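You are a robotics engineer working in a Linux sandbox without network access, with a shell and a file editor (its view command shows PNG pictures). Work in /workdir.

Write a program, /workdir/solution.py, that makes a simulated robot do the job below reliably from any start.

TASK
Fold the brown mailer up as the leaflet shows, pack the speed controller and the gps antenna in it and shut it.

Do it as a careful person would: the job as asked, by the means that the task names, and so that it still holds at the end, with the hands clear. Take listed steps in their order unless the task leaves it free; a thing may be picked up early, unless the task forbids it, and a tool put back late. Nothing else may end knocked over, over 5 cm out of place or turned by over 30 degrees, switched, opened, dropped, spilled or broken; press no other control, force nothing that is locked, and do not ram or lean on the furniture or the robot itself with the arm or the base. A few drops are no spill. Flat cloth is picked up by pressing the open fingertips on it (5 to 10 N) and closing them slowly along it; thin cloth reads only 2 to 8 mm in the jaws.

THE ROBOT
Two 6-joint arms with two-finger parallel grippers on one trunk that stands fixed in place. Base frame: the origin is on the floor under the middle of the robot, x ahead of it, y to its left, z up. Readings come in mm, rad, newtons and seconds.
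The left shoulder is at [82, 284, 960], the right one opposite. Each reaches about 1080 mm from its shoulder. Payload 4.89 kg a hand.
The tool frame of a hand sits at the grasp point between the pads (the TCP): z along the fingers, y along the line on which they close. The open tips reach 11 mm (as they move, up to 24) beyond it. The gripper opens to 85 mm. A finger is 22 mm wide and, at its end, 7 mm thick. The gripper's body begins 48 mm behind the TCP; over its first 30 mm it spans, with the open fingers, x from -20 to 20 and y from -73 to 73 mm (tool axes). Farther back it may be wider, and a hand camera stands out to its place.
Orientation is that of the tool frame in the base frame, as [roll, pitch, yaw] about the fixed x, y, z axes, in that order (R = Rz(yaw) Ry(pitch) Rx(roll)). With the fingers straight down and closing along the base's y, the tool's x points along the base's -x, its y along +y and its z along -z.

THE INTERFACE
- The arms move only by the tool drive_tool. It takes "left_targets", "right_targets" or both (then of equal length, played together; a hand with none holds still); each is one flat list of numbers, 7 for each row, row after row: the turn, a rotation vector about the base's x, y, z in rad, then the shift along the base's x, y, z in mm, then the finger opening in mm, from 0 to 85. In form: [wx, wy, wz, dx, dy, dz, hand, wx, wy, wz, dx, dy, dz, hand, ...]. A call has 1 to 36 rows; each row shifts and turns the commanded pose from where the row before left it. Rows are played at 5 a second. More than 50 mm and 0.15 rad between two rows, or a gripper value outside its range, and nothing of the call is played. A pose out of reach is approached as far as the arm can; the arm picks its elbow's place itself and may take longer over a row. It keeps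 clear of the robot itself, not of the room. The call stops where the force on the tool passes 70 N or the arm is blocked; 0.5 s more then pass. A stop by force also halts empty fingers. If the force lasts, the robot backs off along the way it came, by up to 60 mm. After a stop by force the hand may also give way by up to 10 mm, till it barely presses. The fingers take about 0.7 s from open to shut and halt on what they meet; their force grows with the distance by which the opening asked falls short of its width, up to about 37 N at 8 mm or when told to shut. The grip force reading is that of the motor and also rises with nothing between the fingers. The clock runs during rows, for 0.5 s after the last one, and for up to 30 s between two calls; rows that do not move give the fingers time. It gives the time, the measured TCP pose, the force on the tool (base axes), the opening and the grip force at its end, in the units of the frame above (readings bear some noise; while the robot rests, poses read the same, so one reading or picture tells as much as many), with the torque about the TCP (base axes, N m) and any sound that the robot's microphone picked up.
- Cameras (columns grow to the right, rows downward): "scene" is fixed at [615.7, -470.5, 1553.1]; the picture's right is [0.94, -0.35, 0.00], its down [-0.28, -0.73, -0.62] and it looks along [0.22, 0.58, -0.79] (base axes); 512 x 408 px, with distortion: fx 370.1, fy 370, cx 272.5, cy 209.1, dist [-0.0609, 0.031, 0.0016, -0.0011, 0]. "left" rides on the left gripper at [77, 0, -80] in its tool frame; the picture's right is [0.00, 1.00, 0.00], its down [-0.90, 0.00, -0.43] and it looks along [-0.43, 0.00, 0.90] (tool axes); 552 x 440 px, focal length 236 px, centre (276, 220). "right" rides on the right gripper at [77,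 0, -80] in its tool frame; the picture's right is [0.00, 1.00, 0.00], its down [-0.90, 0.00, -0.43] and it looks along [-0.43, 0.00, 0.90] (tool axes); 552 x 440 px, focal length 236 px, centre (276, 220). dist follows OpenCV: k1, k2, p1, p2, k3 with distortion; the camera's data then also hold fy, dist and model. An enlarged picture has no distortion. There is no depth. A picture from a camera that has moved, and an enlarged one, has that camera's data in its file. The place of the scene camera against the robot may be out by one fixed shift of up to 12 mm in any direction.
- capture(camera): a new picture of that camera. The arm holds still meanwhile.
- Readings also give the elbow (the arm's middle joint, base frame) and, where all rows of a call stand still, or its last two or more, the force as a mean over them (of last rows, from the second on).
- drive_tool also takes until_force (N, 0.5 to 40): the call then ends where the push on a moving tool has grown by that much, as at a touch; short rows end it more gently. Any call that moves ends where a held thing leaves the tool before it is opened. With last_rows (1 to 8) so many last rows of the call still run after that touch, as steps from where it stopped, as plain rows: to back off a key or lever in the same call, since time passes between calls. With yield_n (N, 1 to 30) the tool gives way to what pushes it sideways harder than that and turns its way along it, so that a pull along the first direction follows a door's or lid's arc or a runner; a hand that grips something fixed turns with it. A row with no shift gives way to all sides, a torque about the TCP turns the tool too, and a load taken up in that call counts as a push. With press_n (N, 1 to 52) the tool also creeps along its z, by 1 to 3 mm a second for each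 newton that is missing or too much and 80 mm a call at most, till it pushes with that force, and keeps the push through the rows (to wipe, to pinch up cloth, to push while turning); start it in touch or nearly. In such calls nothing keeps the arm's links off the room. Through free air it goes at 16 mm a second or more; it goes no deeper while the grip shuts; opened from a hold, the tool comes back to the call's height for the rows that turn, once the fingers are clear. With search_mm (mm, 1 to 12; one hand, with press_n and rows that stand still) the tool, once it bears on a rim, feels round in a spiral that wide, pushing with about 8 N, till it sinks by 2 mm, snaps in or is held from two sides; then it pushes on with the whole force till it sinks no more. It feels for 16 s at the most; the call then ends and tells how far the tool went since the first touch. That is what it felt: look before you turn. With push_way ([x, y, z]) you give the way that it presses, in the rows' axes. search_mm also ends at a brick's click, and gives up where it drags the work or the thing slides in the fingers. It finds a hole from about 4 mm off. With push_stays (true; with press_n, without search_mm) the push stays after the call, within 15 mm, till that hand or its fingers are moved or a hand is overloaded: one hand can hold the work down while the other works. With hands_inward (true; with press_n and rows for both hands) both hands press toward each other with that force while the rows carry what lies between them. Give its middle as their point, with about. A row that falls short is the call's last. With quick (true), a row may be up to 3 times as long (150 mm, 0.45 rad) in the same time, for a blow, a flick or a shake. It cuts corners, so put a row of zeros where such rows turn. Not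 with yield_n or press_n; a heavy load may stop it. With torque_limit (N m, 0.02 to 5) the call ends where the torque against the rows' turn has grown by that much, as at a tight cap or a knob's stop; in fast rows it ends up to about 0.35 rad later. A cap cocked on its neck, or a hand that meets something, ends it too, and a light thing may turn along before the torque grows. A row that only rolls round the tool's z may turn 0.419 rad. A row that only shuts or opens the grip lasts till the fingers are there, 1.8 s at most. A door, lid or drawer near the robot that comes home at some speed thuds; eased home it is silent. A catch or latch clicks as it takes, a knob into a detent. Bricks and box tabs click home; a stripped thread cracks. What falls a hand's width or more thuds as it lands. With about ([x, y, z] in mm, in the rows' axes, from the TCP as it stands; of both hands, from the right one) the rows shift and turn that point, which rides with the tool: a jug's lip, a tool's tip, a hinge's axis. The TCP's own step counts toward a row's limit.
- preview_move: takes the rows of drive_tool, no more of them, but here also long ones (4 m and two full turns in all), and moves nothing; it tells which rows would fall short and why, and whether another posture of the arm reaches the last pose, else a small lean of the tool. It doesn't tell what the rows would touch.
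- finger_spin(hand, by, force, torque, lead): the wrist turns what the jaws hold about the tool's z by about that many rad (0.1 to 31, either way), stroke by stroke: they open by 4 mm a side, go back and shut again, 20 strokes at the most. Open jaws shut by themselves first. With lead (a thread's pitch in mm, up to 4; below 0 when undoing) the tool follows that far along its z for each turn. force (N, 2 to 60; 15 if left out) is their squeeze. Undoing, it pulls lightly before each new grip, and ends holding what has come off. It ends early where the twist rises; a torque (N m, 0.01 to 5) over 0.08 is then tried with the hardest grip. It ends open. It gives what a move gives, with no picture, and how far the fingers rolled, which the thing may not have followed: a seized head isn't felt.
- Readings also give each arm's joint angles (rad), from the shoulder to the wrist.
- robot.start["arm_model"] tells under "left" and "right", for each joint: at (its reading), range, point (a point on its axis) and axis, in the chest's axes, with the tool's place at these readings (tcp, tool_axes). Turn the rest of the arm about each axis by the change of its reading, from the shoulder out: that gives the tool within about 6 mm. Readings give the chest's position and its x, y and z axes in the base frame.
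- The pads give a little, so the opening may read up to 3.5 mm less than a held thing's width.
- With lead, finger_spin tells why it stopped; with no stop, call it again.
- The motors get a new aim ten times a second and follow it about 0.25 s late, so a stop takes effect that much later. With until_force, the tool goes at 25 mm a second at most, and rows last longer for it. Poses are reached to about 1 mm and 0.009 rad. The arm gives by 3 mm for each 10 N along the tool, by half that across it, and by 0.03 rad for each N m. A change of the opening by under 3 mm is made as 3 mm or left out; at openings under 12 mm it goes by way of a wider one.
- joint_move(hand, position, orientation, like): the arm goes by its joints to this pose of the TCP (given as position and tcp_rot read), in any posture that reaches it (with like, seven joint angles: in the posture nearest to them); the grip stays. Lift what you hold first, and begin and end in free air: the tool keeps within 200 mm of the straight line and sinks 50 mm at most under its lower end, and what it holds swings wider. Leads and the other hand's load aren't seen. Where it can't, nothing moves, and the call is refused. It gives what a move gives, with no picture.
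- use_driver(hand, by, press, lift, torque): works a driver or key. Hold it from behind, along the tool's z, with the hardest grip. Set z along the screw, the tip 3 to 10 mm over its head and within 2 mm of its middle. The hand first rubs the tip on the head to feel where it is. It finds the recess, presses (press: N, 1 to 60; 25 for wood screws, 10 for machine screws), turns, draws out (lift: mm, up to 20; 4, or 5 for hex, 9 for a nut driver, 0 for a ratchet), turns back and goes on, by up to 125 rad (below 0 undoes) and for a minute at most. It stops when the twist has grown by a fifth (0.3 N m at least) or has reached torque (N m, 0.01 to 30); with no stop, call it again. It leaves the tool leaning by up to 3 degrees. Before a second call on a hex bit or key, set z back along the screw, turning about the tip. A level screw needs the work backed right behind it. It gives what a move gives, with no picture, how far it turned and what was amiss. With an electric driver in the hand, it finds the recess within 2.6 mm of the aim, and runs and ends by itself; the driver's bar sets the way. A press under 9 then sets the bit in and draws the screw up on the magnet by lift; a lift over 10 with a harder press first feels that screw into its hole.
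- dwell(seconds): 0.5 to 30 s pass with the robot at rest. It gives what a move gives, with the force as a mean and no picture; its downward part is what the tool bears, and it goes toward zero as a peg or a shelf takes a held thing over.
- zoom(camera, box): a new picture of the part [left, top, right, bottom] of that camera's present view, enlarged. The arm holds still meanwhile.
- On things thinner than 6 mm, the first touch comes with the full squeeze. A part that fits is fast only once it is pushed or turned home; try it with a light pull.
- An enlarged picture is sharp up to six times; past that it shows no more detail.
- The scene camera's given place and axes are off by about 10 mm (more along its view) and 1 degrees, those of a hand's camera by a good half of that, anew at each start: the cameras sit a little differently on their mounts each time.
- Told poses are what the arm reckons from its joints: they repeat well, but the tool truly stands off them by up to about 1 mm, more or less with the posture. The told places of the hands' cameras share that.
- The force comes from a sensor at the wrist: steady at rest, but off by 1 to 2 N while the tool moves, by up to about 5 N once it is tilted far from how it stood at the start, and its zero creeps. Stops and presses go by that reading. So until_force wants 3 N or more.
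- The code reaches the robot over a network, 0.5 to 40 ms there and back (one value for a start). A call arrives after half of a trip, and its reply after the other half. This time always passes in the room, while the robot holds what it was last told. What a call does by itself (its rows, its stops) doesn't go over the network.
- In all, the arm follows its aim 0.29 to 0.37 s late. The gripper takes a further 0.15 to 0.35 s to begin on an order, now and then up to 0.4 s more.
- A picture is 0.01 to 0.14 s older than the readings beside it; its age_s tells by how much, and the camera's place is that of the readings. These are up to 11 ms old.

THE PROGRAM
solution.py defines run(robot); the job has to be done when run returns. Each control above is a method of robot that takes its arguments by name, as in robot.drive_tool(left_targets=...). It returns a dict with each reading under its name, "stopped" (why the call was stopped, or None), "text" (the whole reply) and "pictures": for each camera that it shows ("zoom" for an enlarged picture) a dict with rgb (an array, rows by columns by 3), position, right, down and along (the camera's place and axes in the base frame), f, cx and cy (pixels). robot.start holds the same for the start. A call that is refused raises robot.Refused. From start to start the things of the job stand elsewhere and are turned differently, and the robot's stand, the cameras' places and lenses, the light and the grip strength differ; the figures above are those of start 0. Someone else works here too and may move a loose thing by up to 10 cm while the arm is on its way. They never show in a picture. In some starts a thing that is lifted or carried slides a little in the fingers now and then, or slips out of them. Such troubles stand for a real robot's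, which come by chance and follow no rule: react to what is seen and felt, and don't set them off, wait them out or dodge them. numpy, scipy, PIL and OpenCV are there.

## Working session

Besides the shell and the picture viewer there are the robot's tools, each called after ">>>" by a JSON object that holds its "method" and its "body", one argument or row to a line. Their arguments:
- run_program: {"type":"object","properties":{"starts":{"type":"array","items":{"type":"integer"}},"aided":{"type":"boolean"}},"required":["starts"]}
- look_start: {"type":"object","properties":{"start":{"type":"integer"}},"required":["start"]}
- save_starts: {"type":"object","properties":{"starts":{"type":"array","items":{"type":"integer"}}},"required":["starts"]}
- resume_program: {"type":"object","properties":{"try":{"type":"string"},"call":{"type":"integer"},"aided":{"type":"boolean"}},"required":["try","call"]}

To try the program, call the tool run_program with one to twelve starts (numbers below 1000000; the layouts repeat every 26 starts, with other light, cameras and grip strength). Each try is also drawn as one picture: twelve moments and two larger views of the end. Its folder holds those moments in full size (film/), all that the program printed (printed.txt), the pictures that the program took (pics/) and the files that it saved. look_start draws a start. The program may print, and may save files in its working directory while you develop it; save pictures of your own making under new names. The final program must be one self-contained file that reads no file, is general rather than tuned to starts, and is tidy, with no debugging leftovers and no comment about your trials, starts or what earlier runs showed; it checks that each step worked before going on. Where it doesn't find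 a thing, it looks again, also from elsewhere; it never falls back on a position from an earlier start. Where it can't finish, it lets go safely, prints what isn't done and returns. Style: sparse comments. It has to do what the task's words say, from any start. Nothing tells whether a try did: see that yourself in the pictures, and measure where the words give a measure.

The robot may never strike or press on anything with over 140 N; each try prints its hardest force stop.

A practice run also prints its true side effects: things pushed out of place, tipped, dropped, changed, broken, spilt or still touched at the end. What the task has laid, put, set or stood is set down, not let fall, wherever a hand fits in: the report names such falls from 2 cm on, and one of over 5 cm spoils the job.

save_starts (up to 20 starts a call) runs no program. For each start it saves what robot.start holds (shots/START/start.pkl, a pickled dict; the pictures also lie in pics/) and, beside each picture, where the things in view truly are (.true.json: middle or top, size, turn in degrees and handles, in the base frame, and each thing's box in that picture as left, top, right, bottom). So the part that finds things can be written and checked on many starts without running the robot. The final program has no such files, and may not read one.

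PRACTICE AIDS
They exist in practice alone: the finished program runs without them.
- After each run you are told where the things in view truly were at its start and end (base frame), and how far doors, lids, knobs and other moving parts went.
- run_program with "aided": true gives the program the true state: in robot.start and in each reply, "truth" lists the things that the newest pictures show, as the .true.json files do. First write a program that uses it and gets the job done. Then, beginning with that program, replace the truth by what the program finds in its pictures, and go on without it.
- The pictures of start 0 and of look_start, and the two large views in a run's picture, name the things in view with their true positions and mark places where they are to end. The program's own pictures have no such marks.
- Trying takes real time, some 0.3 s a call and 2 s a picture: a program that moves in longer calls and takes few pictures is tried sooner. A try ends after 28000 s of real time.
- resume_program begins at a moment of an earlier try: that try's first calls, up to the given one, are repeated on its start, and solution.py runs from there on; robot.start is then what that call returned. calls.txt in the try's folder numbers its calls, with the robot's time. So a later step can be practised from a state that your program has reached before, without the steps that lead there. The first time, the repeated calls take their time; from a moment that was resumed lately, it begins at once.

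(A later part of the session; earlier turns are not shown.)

>>> {"method": "run_program", "body": {
  "starts": [1050,1051,1052,1053,1054,1055,1056,1057]
}}

```text
start 1050: the program ran to its end; ended at 458 s after 205 calls; force stops 0; side effects: none; picture: runs/057_start1050/film.png
truly, at the start (base frame, mm): brown mailer middle [771.0, -42.0, 741.0], turned -28.0 degrees; speed controller middle [726.0, 342.0, 748.0], turned -112.0 degrees; brown mailer inside top [772.0, -39.0, 743.0], turned -28.0 degrees; gps antenna middle [692.0, -204.0, 748.0], turned 158.0 degrees; brown mailer left inner wall middle [613.0, 40.0, 741.0], turned to -0.0 degrees (shut 90.0, open 0.0); brown mailer left lid wing middle [762.0, 143.0, 741.0], turned to 0.0 degrees (shut 90.0, open 0.0); brown mailer left back ear middle [717.0, 76.0, 741.0], turned to 0.0 degrees (shut 90.0, open 0.0); brown mailer left wall top middle [641.0, 25.0, 741.0], turned to -0.0 degrees (shut 90.0, open 0.0); brown mailer left outer wall middle [671.0, 10.0, 741.0], turned to -0.0 degrees (shut 90.0, open 0.0); brown mailer left front ear middle [643.0, -65.0, 741.0], turned to -0.0 degrees (shut 90.0, open 0.0); brown mailer front wall middle [733.0, -114.0, 741.0], turned to 0.0 degrees (shut 90.0, open 0.0); brown mailer lid middle [845.0, 100.0, 741.0], turned to -0.0 degrees (shut 90.0, open 0.0); brown mailer right front ear middle [825.0, -160.0, 741.0], turned to -0.0 degrees (shut 90.0, open 0.0); brown mailer back wall middle [808.0, 30.0, 741.0], turned to -0.0 degrees (shut 90.0, open 0.0); brown mailer tuck flap middle [880.0, 167.0, 741.0], turned to -0.0 degrees (shut 90.0, open 0.0); brown mailer right outer wall middle [871.0, -95.0, 741.0], turned to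 -0.0 degrees (shut 90.0, open 0.0)
truly, at the end (base frame, mm): brown mailer middle [714.0, -1.0, 741.0], turned 91.0 degrees; brown mailer lid middle [714.0, -1.0, 798.0], turned to 91.3 degrees (shut 90.0, open 0.0); brown mailer left wall top middle [716.0, -81.0, 800.0], turned to 90.5 degrees (shut 90.0, open 0.0); brown mailer right wall top middle [712.0, 79.0, 801.0], turned to 90.2 degrees (shut 90.0, open 0.0); brown mailer front wall middle [766.0, 0.0, 771.0], turned to 89.1 degrees (shut 90.0, open 0.0); brown mailer tuck flap middle [763.0, 0.0, 770.0], turned to 88.2 degrees (shut 90.0, open 0.0); brown mailer left lid wing middle [714.0, -74.0, 777.0], turned to 89.0 degrees (shut 90.0, open 0.0); brown mailer right lid wing middle [712.0, 71.0, 777.0], turned to 89.0 degrees (shut 90.0, open 0.0); brown mailer left inner wall middle [716.0, -78.0, 772.0], turned to 88.8 degrees (shut 90.0, open 0.0); brown mailer right inner wall middle [713.0, 75.0, 772.0], turned to 89.1 degrees (shut 90.0, open 0.0); brown mailer back wall middle [663.0, -2.0, 771.0], turned to 91.3 degrees (shut 90.0, open 0.0); brown mailer left outer wall middle [716.0, -85.0, 771.0], turned to 89.5 degrees (shut 90.0, open 0.0); brown mailer right outer wall middle [712.0, 82.0, 771.0], turned to 89.5 degrees (shut 90.0, open 0.0); leaflet middle [1138.0, 122.0, 873.0], turned -86.0 degrees
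truly, parts that move: brown mailer left inner wall turns from 90 (shut) to 0 (open) degrees: -0 at the start, -0 to 102.2 on the way, 88.8 at the end; brown mailer left lid wing turns from 90 (shut) to 0 (open) degrees: 0 at the start, -1.4 to 89 on the way, 89 at the end; brown mailer left back ear turns from 90 (shut) to 0 (open) degrees: 0 at the start, 0 to 90 on the way, 89.5 at the end; brown mailer left wall top turns from 90 (shut) to 0 (open) degrees: -0 at the start, -0.1 to 98.9 on the way, 90.5 at the end; brown mailer left outer wall turns from 90 (shut) to 0 (open) degrees: -0 at the start, -0.5 to 90.4 on the way, 89.5 at the end; brown mailer left front ear turns from 90 (shut) to 0 (open) degrees: -0 at the start, -0 to 90 on the way, 89.4 at the end; brown mailer front wall turns from 90 (shut) to 0 (open) degrees: 0 at the start, 0 to 118.6 on the way, 89.1 at the end; brown mailer lid turns from 90 (shut) to 0 (open) degrees: -0 at the start, -1.5 to 91.3 on the way, 91.3 at the end
The mailer is packed and shut.

start 1051: the program ran to its end; ended at 505 s after 238 calls; force stops 0; side effects: none; picture: runs/057_start1051/film.png
truly, at the start (base frame, mm): brown mailer middle [809.0, -148.0, 741.0], turned -129.0 degrees; speed controller middle [810.0, 209.0, 748.0], turned 61.0 degrees; brown mailer inside top [812.0, -151.0, 743.0], turned -129.0 degrees; gps antenna middle [753.0, -371.0, 748.0], turned -84.0 degrees; brown mailer right inner wall middle [696.0, -285.0, 741.0], turned to -0.0 degrees (shut 90.0, open 0.0); brown mailer right wall top middle [716.0, -261.0, 741.0], turned to -0.0 degrees (shut 90.0, open 0.0); brown mailer right back ear middle [805.0, -278.0, 741.0], turned to 0.0 degrees (shut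 90.0, open 0.0); brown mailer right outer wall middle [737.0, -235.0, 741.0], turned to -0.0 degrees (shut 90.0, open 0.0); brown mailer right lid wing middle [873.0, -322.0, 741.0], turned to 0.0 degrees (shut 90.0, open 0.0); brown mailer right front ear middle [682.0, -177.0, 741.0], turned to -0.0 degrees (shut 90.0, open 0.0)
truly, at the end (base frame, mm): brown mailer middle [746.0, -1.0, 741.0], turned 93.0 degrees; brown mailer lid middle [745.0, -1.0, 798.0], turned to 91.4 degrees (shut 90.0, open 0.0); brown mailer right wall top middle [742.0, 79.0, 801.0], turned to 89.0 degrees (shut 90.0, open 0.0); brown mailer left wall top middle [750.0, -82.0, 801.0], turned to 89.5 degrees (shut 90.0, open 0.0); brown mailer front wall middle [797.0, 1.0, 771.0], turned to 89.2 degrees (shut 90.0, open 0.0); brown mailer tuck flap middle [794.0, 1.0, 770.0], turned to 88.2 degrees (shut 90.0, open 0.0); brown mailer right lid wing middle [741.0, 71.0, 777.0], turned to 89.0 degrees (shut 90.0, open 0.0); brown mailer left lid wing middle [748.0, -74.0, 777.0], turned to 89.4 degrees (shut 90.0, open 0.0); brown mailer right inner wall middle [742.0, 75.0, 772.0], turned to 90.3 degrees (shut 90.0, open 0.0); brown mailer left inner wall middle [749.0, -78.0, 772.0], turned to 89.8 degrees (shut 90.0, open 0.0); brown mailer back wall middle [695.0, -4.0, 771.0], turned to 91.2 degrees (shut 90.0, open 0.0); brown mailer right outer wall middle [741.0, 82.0, 771.0], turned to 89.5 degrees (shut 90.0, open 0.0); brown mailer left outer wall middle [750.0, -85.0, 771.0], turned to 89.5 degrees (shut 90.0, open 0.0)
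truly, parts that move: brown mailer right inner wall turns from 90 (shut) to 0 (open) degrees: -0 at the start, -0 to 110.2 on the way, 90.3 at the end; brown mailer right wall top turns from 90 (shut) to 0 (open) degrees: -0 at the start, -0.1 to 99.3 on the way, 89 at the end; brown mailer right back ear turns from 90 (shut) to 0 (open) degrees: 0 at the start, 0 to 90 on the way, 89.4 at the end; brown mailer right outer wall turns from 90 (shut) to 0 (open) degrees: -0 at the start, -1.6 to 90.4 on the way, 89.5 at the end; brown mailer right lid wing turns from 90 (shut) to 0 (open) degrees: 0 at the start, 0 to 89.1 on the way, 89 at the end; brown mailer right front ear turns from 90 (shut) to 0 (open) degrees: -0 at the start, -0 to 90 on the way, 89.4 at the end; brown mailer back wall turns from 90 (shut) to 0 (open) degrees: -0 at the start, -0.2 to 122.8 on the way, 91.2 at the end; brown mailer lid turns from 90 (shut) to 0 (open) degrees: -0 at the start, -1.4 to 91.4 on the way, 91.4 at the end
The mailer is packed and shut.

start 1052: the program ran to its end; ended at 513 s after 229 calls; force stops 0; side effects: none; picture: runs/057_start1052/film.png
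truly, at the start (base frame, mm): brown mailer middle [800.0, -31.0, 741.0], turned 4.0 degrees; speed controller middle [934.0, 227.0, 748.0], turned 133.0 degrees; brown mailer inside top [799.0, -27.0, 743.0], turned 4.0 degrees; gps antenna middle [888.0, -234.0, 748.0], turned -145.0 degrees; brown mailer left front ear middle [703.0, -118.0, 741.0], turned to -0.0 degrees (shut 90.0, open 0.0); brown mailer left inner wall middle [622.0, -44.0, 741.0], turned to -0.0 degrees (shut 90.0, open 0.0); brown mailer left wall top middle [654.0, -42.0, 741.0], turned to -0.0 degrees (shut 90.0, open 0.0); brown mailer left lid wing middle [694.0, 122.0, 741.0], turned to 0.0 degrees (shut 90.0, open 0.0); brown mailer left outer wall middle [687.0, -39.0, 741.0], turned to -0.0 degrees (shut 90.0, open 0.0); brown mailer tuck flap middle [782.0, 205.0, 741.0], turned to -0.0 degrees (shut 90.0, open 0.0); brown mailer front wall middle [806.0, -111.0, 741.0], turned to 0.0 degrees (shut 90.0, open 0.0); brown mailer lid middle [787.0, 129.0, 741.0], turned to -0.0 degrees (shut 90.0, open 0.0); brown mailer left back ear middle [691.0, 41.0, 741.0], turned to 0.0 degrees (shut 90.0, open 0.0); brown mailer back wall middle [793.0, 50.0, 741.0], turned to -0.0 degrees (shut 90.0, open 0.0); brown mailer right lid wing middle [881.0, 136.0, 741.0], turned to 0.0 degrees (shut 90.0, open 0.0)
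truly, at the end (base frame, mm): brown mailer lid middle [714.0, -2.0, 798.0], turned to 91.4 degrees (shut 90.0, open 0.0); brown mailer right wall top middle [709.0, 78.0, 801.0], turned to 88.7 degrees (shut 90.0, open 0.0); brown mailer left wall top middle [718.0, -82.0, 801.0], turned to 90.1 degrees (shut 90.0, open 0.0); brown mailer front wall middle [766.0, 1.0, 771.0], turned to 89.1 degrees (shut 90.0, open 0.0); brown mailer tuck flap middle [763.0, 1.0, 770.0], turned to 88.2 degrees (shut 90.0, open 0.0); brown mailer right lid wing middle [709.0, 70.0, 777.0], turned to 89.0 degrees (shut 90.0, open 0.0); brown mailer left lid wing middle [717.0, -75.0, 777.0], turned to 89.0 degrees (shut 90.0, open 0.0); brown mailer right inner wall middle [709.0, 74.0, 772.0], turned to 90.6 degrees (shut 90.0, open 0.0); brown mailer left inner wall middle [718.0, -79.0, 772.0], turned to 89.2 degrees (shut 90.0, open 0.0); brown mailer back wall middle [663.0, -5.0, 771.0], turned to 91.3 degrees (shut 90.0, open 0.0); brown mailer right outer wall middle [709.0, 81.0, 771.0], turned to 89.5 degrees (shut 90.0, open 0.0); brown mailer left outer wall middle [719.0, -86.0, 771.0], turned to 89.5 degrees (shut 90.0, open 0.0); leaflet middle [1153.0, 83.0, 873.0], turned -86.0 degrees
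truly, parts that move: brown mailer left front ear turns from 90 (shut) to 0 (open) degrees: -0 at the start, -0 to 90 on the way, 89.4 at the end; brown mailer left inner wall turns from 90 (shut) to 0 (open) degrees: -0 at the start, -0 to 101.7 on the way, 89.2 at the end; brown mailer left wall top turns from 90 (shut) to 0 (open) degrees: -0 at the start, -0.1 to 99.3 on the way, 90.1 at the end; brown mailer left lid wing turns from 90 (shut) to 0 (open) degrees: 0 at the start, -1.4 to 89 on the way, 89 at the end; brown mailer left outer wall turns from 90 (shut) to 0 (open) degrees: -0 at the start, -0.3 to 90.4 on the way, 89.5 at the end; brown mailer tuck flap turns from 90 (shut) to 0 (open) degrees: -0 at the start, -0 to 88.2 on the way, 88.2 at the end; brown mailer front wall turns from 90 (shut) to 0 (open) degrees: 0 at the start, -1.6 to 117.7 on the way, 89.1 at the end; brown mailer lid turns from 90 (shut) to 0 (open) degrees: -0 at the start, -1.4 to 91.4 on the way, 91.4 at the end
The mailer is packed and shut.

start 1053: the program ran to its end; ended at 481 s after 217 calls; force stops 0; side effects: none; picture: runs/057_start1053/film.png
truly, at the start (base frame, mm): brown mailer middle [801.0, 82.0, 741.0], turned -167.0 degrees; speed controller middle [741.0, 268.0, 748.0], turned -101.0 degrees; brown mailer inside top [802.0, 78.0, 743.0], turned -167.0 degrees; gps antenna middle [831.0, -288.0, 748.0], turned -159.0 degrees; brown mailer right front ear middle [684.0, 137.0, 741.0], turned to -0.0 degrees (shut 90.0, open 0.0); brown mailer right inner wall middle [628.0, 42.0, 741.0], turned to -0.0 degrees (shut 90.0, open 0.0); brown mailer right wall top middle [659.0, 49.0, 741.0], turned to -0.0 degrees (shut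 90.0, open 0.0); brown mailer right outer wall middle [691.0, 57.0, 741.0], turned to -0.0 degrees (shut 90.0, open 0.0); brown mailer front wall middle [783.0, 160.0, 741.0], turned to 0.0 degrees (shut 90.0, open 0.0); brown mailer right back ear middle [719.0, -19.0, 741.0], turned to 0.0 degrees (shut 90.0, open 0.0); brown mailer left front ear middle [883.0, 182.0, 741.0], turned to -0.0 degrees (shut 90.0, open 0.0)
truly, at the end (base frame, mm): brown mailer middle [712.0, -2.0, 741.0], turned 90.0 degrees; brown mailer lid middle [711.0, -2.0, 798.0], turned to 91.4 degrees (shut 90.0, open 0.0); brown mailer left wall top middle [712.0, -82.0, 801.0], turned to 89.8 degrees (shut 90.0, open 0.0); brown mailer right wall top middle [712.0, 78.0, 801.0], turned to 89.5 degrees (shut 90.0, open 0.0); brown mailer front wall middle [764.0, -2.0, 771.0], turned to 89.2 degrees (shut 90.0, open 0.0); brown mailer tuck flap middle [761.0, -2.0, 770.0], turned to 88.2 degrees (shut 90.0, open 0.0); brown mailer left lid wing middle [711.0, -75.0, 777.0], turned to 89.0 degrees (shut 90.0, open 0.0); brown mailer right lid wing middle [710.0, 70.0, 777.0], turned to 89.0 degrees (shut 90.0, open 0.0); brown mailer left inner wall middle [712.0, -79.0, 772.0], turned to 89.5 degrees (shut 90.0, open 0.0); brown mailer right inner wall middle [712.0, 74.0, 772.0], turned to 89.8 degrees (shut 90.0, open 0.0); brown mailer back wall middle [661.0, -2.0, 771.0], turned to 91.3 degrees (shut 90.0, open 0.0); brown mailer left outer wall middle [712.0, -86.0, 771.0], turned to 89.5 degrees (shut 90.0, open 0.0); brown mailer right outer wall middle [711.0, 81.0, 771.0], turned to 89.5 degrees (shut 90.0, open 0.0); leaflet middle [1144.0, 0.0, 873.0], turned -90.0 degrees
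truly, parts that move: brown mailer right front ear turns from 90 (shut) to 0 (open) degrees: -0 at the start, -0 to 90 on the way, 89.4 at the end; brown mailer right inner wall turns from 90 (shut) to 0 (open) degrees: -0 at the start, -0 to 102.2 on the way, 89.8 at the end; brown mailer right wall top turns from 90 (shut) to 0 (open) degrees: -0 at the start, -0 to 99.1 on the way, 89.5 at the end; brown mailer right outer wall turns from 90 (shut) to 0 (open) degrees: -0 at the start, -1.8 to 90.4 on the way, 89.5 at the end; brown mailer front wall turns from 90 (shut) to 0 (open) degrees: 0 at the start, 0 to 118.1 on the way, 89.2 at the end; brown mailer right back ear turns from 90 (shut) to 0 (open) degrees: 0 at the start, 0 to 90 on the way, 89.4 at the end; brown mailer left front ear turns from 90 (shut) to 0 (open) degrees: -0 at the start, -0 to 89.9 on the way, 89.4 at the end; brown mailer tuck flap turns from 90 (shut) to 0 (open) degrees: -0 at the start, -0 to 88.2 on the way, 88.2 at the end
The mailer is packed and shut.

start 1054: the program ran to its end; ended at 517 s after 236 calls; force stops 0; side effects: none; picture: runs/057_start1054/film.png
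truly, at the start (base frame, mm): brown mailer middle [786.0, -76.0, 741.0], turned 21.0 degrees; speed controller middle [822.0, 273.0, 748.0], turned -46.0 degrees; brown mailer inside top [784.0, -73.0, 743.0], turned 21.0 degrees; gps antenna middle [844.0, -242.0, 748.0], turned -162.0 degrees; brown mailer tuck flap middle [700.0, 143.0, 741.0], turned to -0.0 degrees (shut 90.0, open 0.0); brown mailer left inner wall middle [620.0, -141.0, 741.0], turned to -0.0 degrees (shut 90.0, open 0.0); brown mailer left front ear middle [720.0, -188.0, 741.0], turned to -0.0 degrees (shut 90.0, open 0.0); brown mailer left wall top middle [650.0, -130.0, 741.0], turned to -0.0 degrees (shut 90.0, open 0.0); brown mailer lid middle [727.0, 73.0, 741.0], turned to -0.0 degrees (shut 90.0, open 0.0); brown mailer left outer wall middle [681.0, -118.0, 741.0], turned to -0.0 degrees (shut 90.0, open 0.0); brown mailer left lid wing middle [640.0, 39.0, 741.0], turned to 0.0 degrees (shut 90.0, open 0.0); brown mailer right lid wing middle [814.0, 107.0, 741.0], turned to 0.0 degrees (shut 90.0, open 0.0); brown mailer back wall middle [756.0, -1.0, 741.0], turned to -0.0 degrees (shut 90.0, open 0.0); brown mailer front wall middle [815.0, -151.0, 741.0], turned to 0.0 degrees (shut 90.0, open 0.0); brown mailer left back ear middle [661.0, -40.0, 741.0], turned to 0.0 degrees (shut 90.0, open 0.0); brown mailer right back ear middle [852.0, 35.0, 741.0], turned to 0.0 degrees (shut 90.0, open 0.0)
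truly, at the end (base frame, mm): brown mailer middle [715.0, 0.0, 741.0], turned 92.0 degrees; brown mailer lid middle [715.0, 0.0, 798.0], turned to 91.3 degrees (shut 90.0, open 0.0); brown mailer left wall top middle [717.0, -80.0, 801.0], turned to 89.2 degrees (shut 90.0, open 0.0); brown mailer right wall top middle [713.0, 80.0, 800.0], turned to 90.6 degrees (shut 90.0, open 0.0); brown mailer front wall middle [767.0, 2.0, 771.0], turned to 89.1 degrees (shut 90.0, open 0.0); brown mailer tuck flap middle [764.0, 1.0, 770.0], turned to 88.2 degrees (shut 90.0, open 0.0); brown mailer left lid wing middle [716.0, -72.0, 777.0], turned to 89.0 degrees (shut 90.0, open 0.0); brown mailer right lid wing middle [712.0, 73.0, 777.0], turned to 89.0 degrees (shut 90.0, open 0.0); brown mailer left inner wall middle [717.0, -76.0, 772.0], turned to 90.1 degrees (shut 90.0, open 0.0); brown mailer right inner wall middle [713.0, 77.0, 772.0], turned to 88.7 degrees (shut 90.0, open 0.0); brown mailer back wall middle [664.0, -1.0, 771.0], turned to 91.3 degrees (shut 90.0, open 0.0); brown mailer left outer wall middle [717.0, -83.0, 771.0], turned to 89.5 degrees (shut 90.0, open 0.0); brown mailer right outer wall middle [713.0, 84.0, 771.0], turned to 89.5 degrees (shut 90.0, open 0.0); leaflet middle [1133.0, 93.0, 873.0], turned -98.0 degrees
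truly, parts that move: brown mailer tuck flap turns from 90 (shut) to 0 (open) degrees: -0 at the start, -0 to 88.2 on the way, 88.2 at the end; brown mailer left inner wall turns from 90 (shut) to 0 (open) degrees: -0 at the start, -0 to 108.9 on the way, 90.1 at the end; brown mailer left front ear turns from 90 (shut) to 0 (open) degrees: -0 at the start, -0 to 89.8 on the way, 89.4 at the end; brown mailer left wall top turns from 90 (shut) to 0 (open) degrees: -0 at the start, -0.1 to 99.4 on the way, 89.2 at the end; brown mailer lid turns from 90 (shut) to 0 (open) degrees: -0 at the start, -1.4 to 91.3 on the way, 91.3 at the end; brown mailer left outer wall turns from 90 (shut) to 0 (open) degrees: -0 at the start, -0.4 to 90.3 on the way, 89.5 at the end; brown mailer left lid wing turns from 90 (shut) to 0 (open) degrees: 0 at the start, -1.4 to 89 on the way, 89 at the end; brown mailer right lid wing turns from 90 (shut) to 0 (open) degrees: 0 at the start, 0 to 89.1 on the way, 89 at the end
The mailer is packed and shut.

start 1055: the program ran to its end; ended at 472 s after 212 calls; force stops 0; side effects: none; picture: runs/057_start1055/film.png
truly, at the start (base frame, mm): brown mailer middle [767.0, -89.0, 741.0], turned -30.0 degrees; speed controller middle [698.0, 334.0, 748.0], turned -149.0 degrees; brown mailer inside top [769.0, -85.0, 743.0], turned -30.0 degrees; gps antenna middle [656.0, -362.0, 748.0], turned 111.0 degrees; brown mailer left lid wing middle [767.0, 97.0, 741.0], turned to 0.0 degrees (shut 90.0, open 0.0); brown mailer left back ear middle [718.0, 32.0, 741.0], turned to 0.0 degrees (shut 90.0, open 0.0); brown mailer left inner wall middle [613.0, 1.0, 741.0], turned to -0.0 degrees (shut 90.0, open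 0.0); brown mailer left wall top middle [641.0, -15.0, 741.0], turned to -0.0 degrees (shut 90.0, open 0.0); brown mailer left outer wall middle [669.0, -32.0, 741.0], turned to -0.0 degrees (shut 90.0, open 0.0); brown mailer left front ear middle [638.0, -106.0, 741.0], turned to -0.0 degrees (shut 90.0, open 0.0); brown mailer lid middle [848.0, 50.0, 741.0], turned to -0.0 degrees (shut 90.0, open 0.0); brown mailer tuck flap middle [886.0, 115.0, 741.0], turned to -0.0 degrees (shut 90.0, open 0.0); brown mailer back wall middle [808.0, -18.0, 741.0], turned to -0.0 degrees (shut 90.0, open 0.0); brown mailer front wall middle [726.0, -158.0, 741.0], turned to 0.0 degrees (shut 90.0, open 0.0)
truly, at the end (base frame, mm): brown mailer lid middle [717.0, -2.0, 798.0], turned to 91.5 degrees (shut 90.0, open 0.0); brown mailer left wall top middle [723.0, -82.0, 801.0], turned to 88.8 degrees (shut 90.0, open 0.0); brown mailer right wall top middle [711.0, 78.0, 801.0], turned to 89.4 degrees (shut 90.0, open 0.0); brown mailer front wall middle [769.0, 2.0, 771.0], turned to 89.3 degrees (shut 90.0, open 0.0); brown mailer tuck flap middle [766.0, 1.0, 770.0], turned to 88.1 degrees (shut 90.0, open 0.0); brown mailer left lid wing middle [721.0, -75.0, 777.0], turned to 89.0 degrees (shut 90.0, open 0.0); brown mailer right lid wing middle [711.0, 70.0, 777.0], turned to 89.0 degrees (shut 90.0, open 0.0); brown mailer left inner wall middle [723.0, -78.0, 772.0], turned to 90.5 degrees (shut 90.0, open 0.0); brown mailer right inner wall middle [712.0, 74.0, 772.0], turned to 89.9 degrees (shut 90.0, open 0.0); brown mailer back wall middle [667.0, -6.0, 771.0], turned to 91.1 degrees (shut 90.0, open 0.0); brown mailer left outer wall middle [723.0, -86.0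, 771.0], turned to 89.5 degrees (shut 90.0, open 0.0); brown mailer right outer wall middle [711.0, 81.0, 771.0], turned to 89.5 degrees (shut 90.0, open 0.0); leaflet middle [1153.0, 8.0, 873.0], turned -91.0 degrees
truly, parts that move: brown mailer left lid wing turns from 90 (shut) to 0 (open) degrees: 0 at the start, -1.3 to 89 on the way, 89 at the end; brown mailer left back ear turns from 90 (shut) to 0 (open) degrees: 0 at the start, 0 to 90 on the way, 89.4 at the end; brown mailer left inner wall turns from 90 (shut) to 0 (open) degrees: -0 at the start, -0 to 110.3 on the way, 90.5 at the end; brown mailer left wall top turns from 90 (shut) to 0 (open) degrees: -0 at the start, -0.1 to 99.3 on the way, 88.8 at the end; brown mailer left outer wall turns from 90 (shut) to 0 (open) degrees: -0 at the start, -0.3 to 90.4 on the way, 89.5 at the end; brown mailer left front ear turns from 90 (shut) to 0 (open) degrees: -0 at the start, -0 to 90 on the way, 89.4 at the end; brown mailer lid turns from 90 (shut) to 0 (open) degrees: -0 at the start, -1.5 to 91.5 on the way, 91.5 at the end; brown mailer tuck flap turns from 90 (shut) to 0 (open) degrees: -0 at the start, -0 to 88.1 on the way, 88.1 at the end
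The mailer is packed and shut.

start 1056: the program ran to its end; ended at 530 s after 236 calls; force stops 0; side effects: none; picture: runs/057_start1056/film.png
truly, at the start (base frame, mm): brown mailer middle [845.0, -169.0, 741.0], turned 62.0 degrees; speed controller middle [838.0, 230.0, 748.0], turned -137.0 degrees; brown mailer inside top [841.0, -167.0, 743.0], turned 62.0 degrees; gps antenna middle [1033.0, -217.0, 748.0], turned -121.0 degrees; brown mailer tuck flap middle [635.0, -60.0, 741.0], turned to -0.0 degrees (shut 90.0, open 0.0); brown mailer left inner wall middle [762.0, -327.0, 741.0], turned to -0.0 degrees (shut 90.0, open 0.0); brown mailer right lid wing middle [746.0, -12.0, 741.0], turned to 0.0 degrees (shut 90.0, open 0.0); brown mailer left back ear middle [726.0, -223.0, 741.0], turned to 0.0 degrees (shut 90.0, open 0.0); brown mailer left wall top middle [777.0, -298.0, 741.0], turned to -0.0 degrees (shut 90.0, open 0.0); brown mailer left lid wing middle [659.0, -177.0, 741.0], turned to 0.0 degrees (shut 90.0, open 0.0); brown mailer left outer wall middle [792.0, -269.0, 741.0], turned to -0.0 degrees (shut 90.0, open 0.0); brown mailer lid middle [702.0, -95.0, 741.0], turned to -0.0 degrees (shut 90.0, open 0.0); brown mailer back wall middle [773.0, -132.0, 741.0], turned to -0.0 degrees (shut 90.0, open 0.0); brown mailer left front ear middle [867.0, -297.0, 741.0], turned to -0.0 degrees (shut 90.0, open 0.0); brown mailer right back ear middle [822.0, -42.0, 741.0], turned to 0.0 degrees (shut 90.0, open 0.0); brown mailer front wall middle [916.0, -207.0, 741.0], turned to 0.0 degrees (shut 90.0, open 0.0)
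truly, at the end (base frame, mm): brown mailer lid middle [743.0, 0.0, 798.0], turned to 91.4 degrees (shut 90.0, open 0.0); brown mailer right wall top middle [741.0, 80.0, 800.0], turned to 93.0 degrees (shut 90.0, open 0.0); brown mailer left wall top middle [747.0, -80.0, 801.0], turned to 89.8 degrees (shut 90.0, open 0.0); brown mailer front wall middle [796.0, 2.0, 771.0], turned to 89.2 degrees (shut 90.0, open 0.0); brown mailer tuck flap middle [793.0, 1.0, 770.0], turned to 88.2 degrees (shut 90.0, open 0.0); brown mailer right lid wing middle [740.0, 72.0, 777.0], turned to 89.0 degrees (shut 90.0, open 0.0); brown mailer left lid wing middle [745.0, -72.0, 777.0], turned to 89.9 degrees (shut 90.0, open 0.0); brown mailer right inner wall middle [741.0, 76.0, 771.0], turned to 86.3 degrees (shut 90.0, open 0.0); brown mailer left inner wall middle [746.0, -77.0, 772.0], turned to 89.5 degrees (shut 90.0, open 0.0); brown mailer back wall middle [693.0, -2.0, 771.0], turned to 91.3 degrees (shut 90.0, open 0.0); brown mailer right outer wall middle [741.0, 83.0, 771.0], turned to 89.5 degrees (shut 90.0, open 0.0); brown mailer left outer wall middle [747.0, -84.0, 771.0], turned to 89.5 degrees (shut 90.0, open 0.0)
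truly, parts that move: brown mailer tuck flap turns from 90 (shut) to 0 (open) degrees: -0 at the start, -0 to 88.2 on the way, 88.2 at the end; brown mailer left inner wall turns from 90 (shut) to 0 (open) degrees: -0 at the start, -0 to 109 on the way, 89.5 at the end; brown mailer right lid wing turns from 90 (shut) to 0 (open) degrees: 0 at the start, -0.1 to 89 on the way, 89 at the end; brown mailer left back ear turns from 90 (shut) to 0 (open) degrees: 0 at the start, 0 to 89.8 on the way, 89.5 at the end; brown mailer left wall top turns from 90 (shut) to 0 (open) degrees: -0 at the start, -0.1 to 99.3 on the way, 89.8 at the end; brown mailer left lid wing turns from 90 (shut) to 0 (open) degrees: 0 at the start, -1.3 to 89.9 on the way, 89.9 at the end; brown mailer left outer wall turns from 90 (shut) to 0 (open) degrees: -0 at the start, -0.6 to 90.3 on the way, 89.5 at the end; brown mailer lid turns from 90 (shut) to 0 (open) degrees: -0 at the start, -1.4 to 91.4 on the way, 91.4 at the end
The mailer is packed and shut.

start 1057: the program ran to its end; ended at 439 s after 203 calls; force stops 0; side effects: none; picture: runs/057_start1057/film.png
truly, at the start (base frame, mm): brown mailer middle [720.0, 5.0, 741.0], turned -112.0 degrees; speed controller middle [732.0, 328.0, 748.0], turned 131.0 degrees; brown mailer inside top [723.0, 4.0, 743.0], turned -112.0 degrees; gps antenna middle [804.0, -259.0, 748.0], turned -72.0 degrees; brown mailer right inner wall middle [654.0, -160.0, 741.0], turned to -0.0 degrees (shut 90.0, open 0.0); brown mailer right wall top middle [666.0, -130.0, 741.0], turned to -0.0 degrees (shut 90.0, open 0.0); brown mailer right outer wall middle [678.0, -100.0, 741.0], turned to -0.0 degrees (shut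 90.0, open 0.0); brown mailer right back ear middle [756.0, -119.0, 741.0], turned to 0.0 degrees (shut 90.0, open 0.0); brown mailer left front ear middle [683.0, 130.0, 741.0], turned to -0.0 degrees (shut 90.0, open 0.0); brown mailer right front ear middle [608.0, -61.0, 741.0], turned to -0.0 degrees (shut 90.0, open 0.0); brown mailer right lid wing middle [835.0, -141.0, 741.0], turned to 0.0 degrees (shut 90.0, open 0.0); brown mailer left inner wall middle [785.0, 171.0, 741.0], turned to -0.0 degrees (shut 90.0, open 0.0); brown mailer left wall top middle [773.0, 141.0, 741.0], turned to -0.0 degrees (shut 90.0, open 0.0); brown mailer left outer wall middle [761.0, 110.0, 741.0], turned to -0.0 degrees (shut 90.0, open 0.0); brown mailer front wall middle [645.0, 35.0, 741.0], turned to 0.0 degrees (shut 90.0, open 0.0); brown mailer back wall middle [795.0, -25.0, 741.0], turned to -0.0 degrees (shut 90.0, open 0.0)
truly, at the end (base frame, mm): brown mailer middle [713.0, -3.0, 741.0], turned 92.0 degrees; brown mailer lid middle [713.0, -4.0, 798.0], turned to 91.4 degrees (shut 90.0, open 0.0); brown mailer right wall top middle [710.0, 77.0, 801.0], turned to 90.0 degrees (shut 90.0, open 0.0); brown mailer left wall top middle [716.0, -84.0, 801.0], turned to 88.8 degrees (shut 90.0, open 0.0); brown mailer front wall middle [765.0, -1.0, 771.0], turned to 89.2 degrees (shut 90.0, open 0.0); brown mailer tuck flap middle [762.0, -1.0, 770.0], turned to 88.2 degrees (shut 90.0, open 0.0); brown mailer right lid wing middle [709.0, 69.0, 777.0], turned to 89.0 degrees (shut 90.0, open 0.0); brown mailer left lid wing middle [715.0, -76.0, 777.0], turned to 89.0 degrees (shut 90.0, open 0.0); brown mailer right inner wall middle [710.0, 73.0, 772.0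], turned to 89.3 degrees (shut 90.0, open 0.0); brown mailer left inner wall middle [716.0, -80.0, 772.0], turned to 90.5 degrees (shut 90.0, open 0.0); brown mailer back wall middle [662.0, -6.0, 771.0], turned to 91.2 degrees (shut 90.0, open 0.0); brown mailer right outer wall middle [709.0, 80.0, 771.0], turned to 89.5 degrees (shut 90.0, open 0.0); brown mailer left outer wall middle [716.0, -87.0, 771.0], turned to 89.5 degrees (shut 90.0, open 0.0); leaflet middle [1134.0, 24.0, 873.0], turned -97.0 degrees
truly, parts that move: brown mailer right inner wall turns from 90 (shut) to 0 (open) degrees: -0 at the start, -0.5 to 104 on the way, 89.3 at the end; brown mailer right wall top turns from 90 (shut) to 0 (open) degrees: -0 at the start, -0.3 to 99 on the way, 90 at the end; brown mailer right outer wall turns from 90 (shut) to 0 (open) degrees: -0 at the start, -1.1 to 90.4 on the way, 89.5 at the end; brown mailer right back ear turns from 90 (shut) to 0 (open) degrees: 0 at the start, 0 to 90 on the way, 89.4 at the end; brown mailer left front ear turns from 90 (shut) to 0 (open) degrees: -0 at the start, -0 to 90 on the way, 89.4 at the end; brown mailer right front ear turns from 90 (shut) to 0 (open) degrees: -0 at the start, -0 to 90 on the way, 89.4 at the end; brown mailer right lid wing turns from 90 (shut) to 0 (open) degrees: 0 at the start, 0 to 89.1 on the way, 89 at the end; brown mailer left inner wall turns from 90 (shut) to 0 (open) degrees: -0 at the start, -0 to 108.9 on the way, 90.5 at the end
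The mailer is packed and shut.
```

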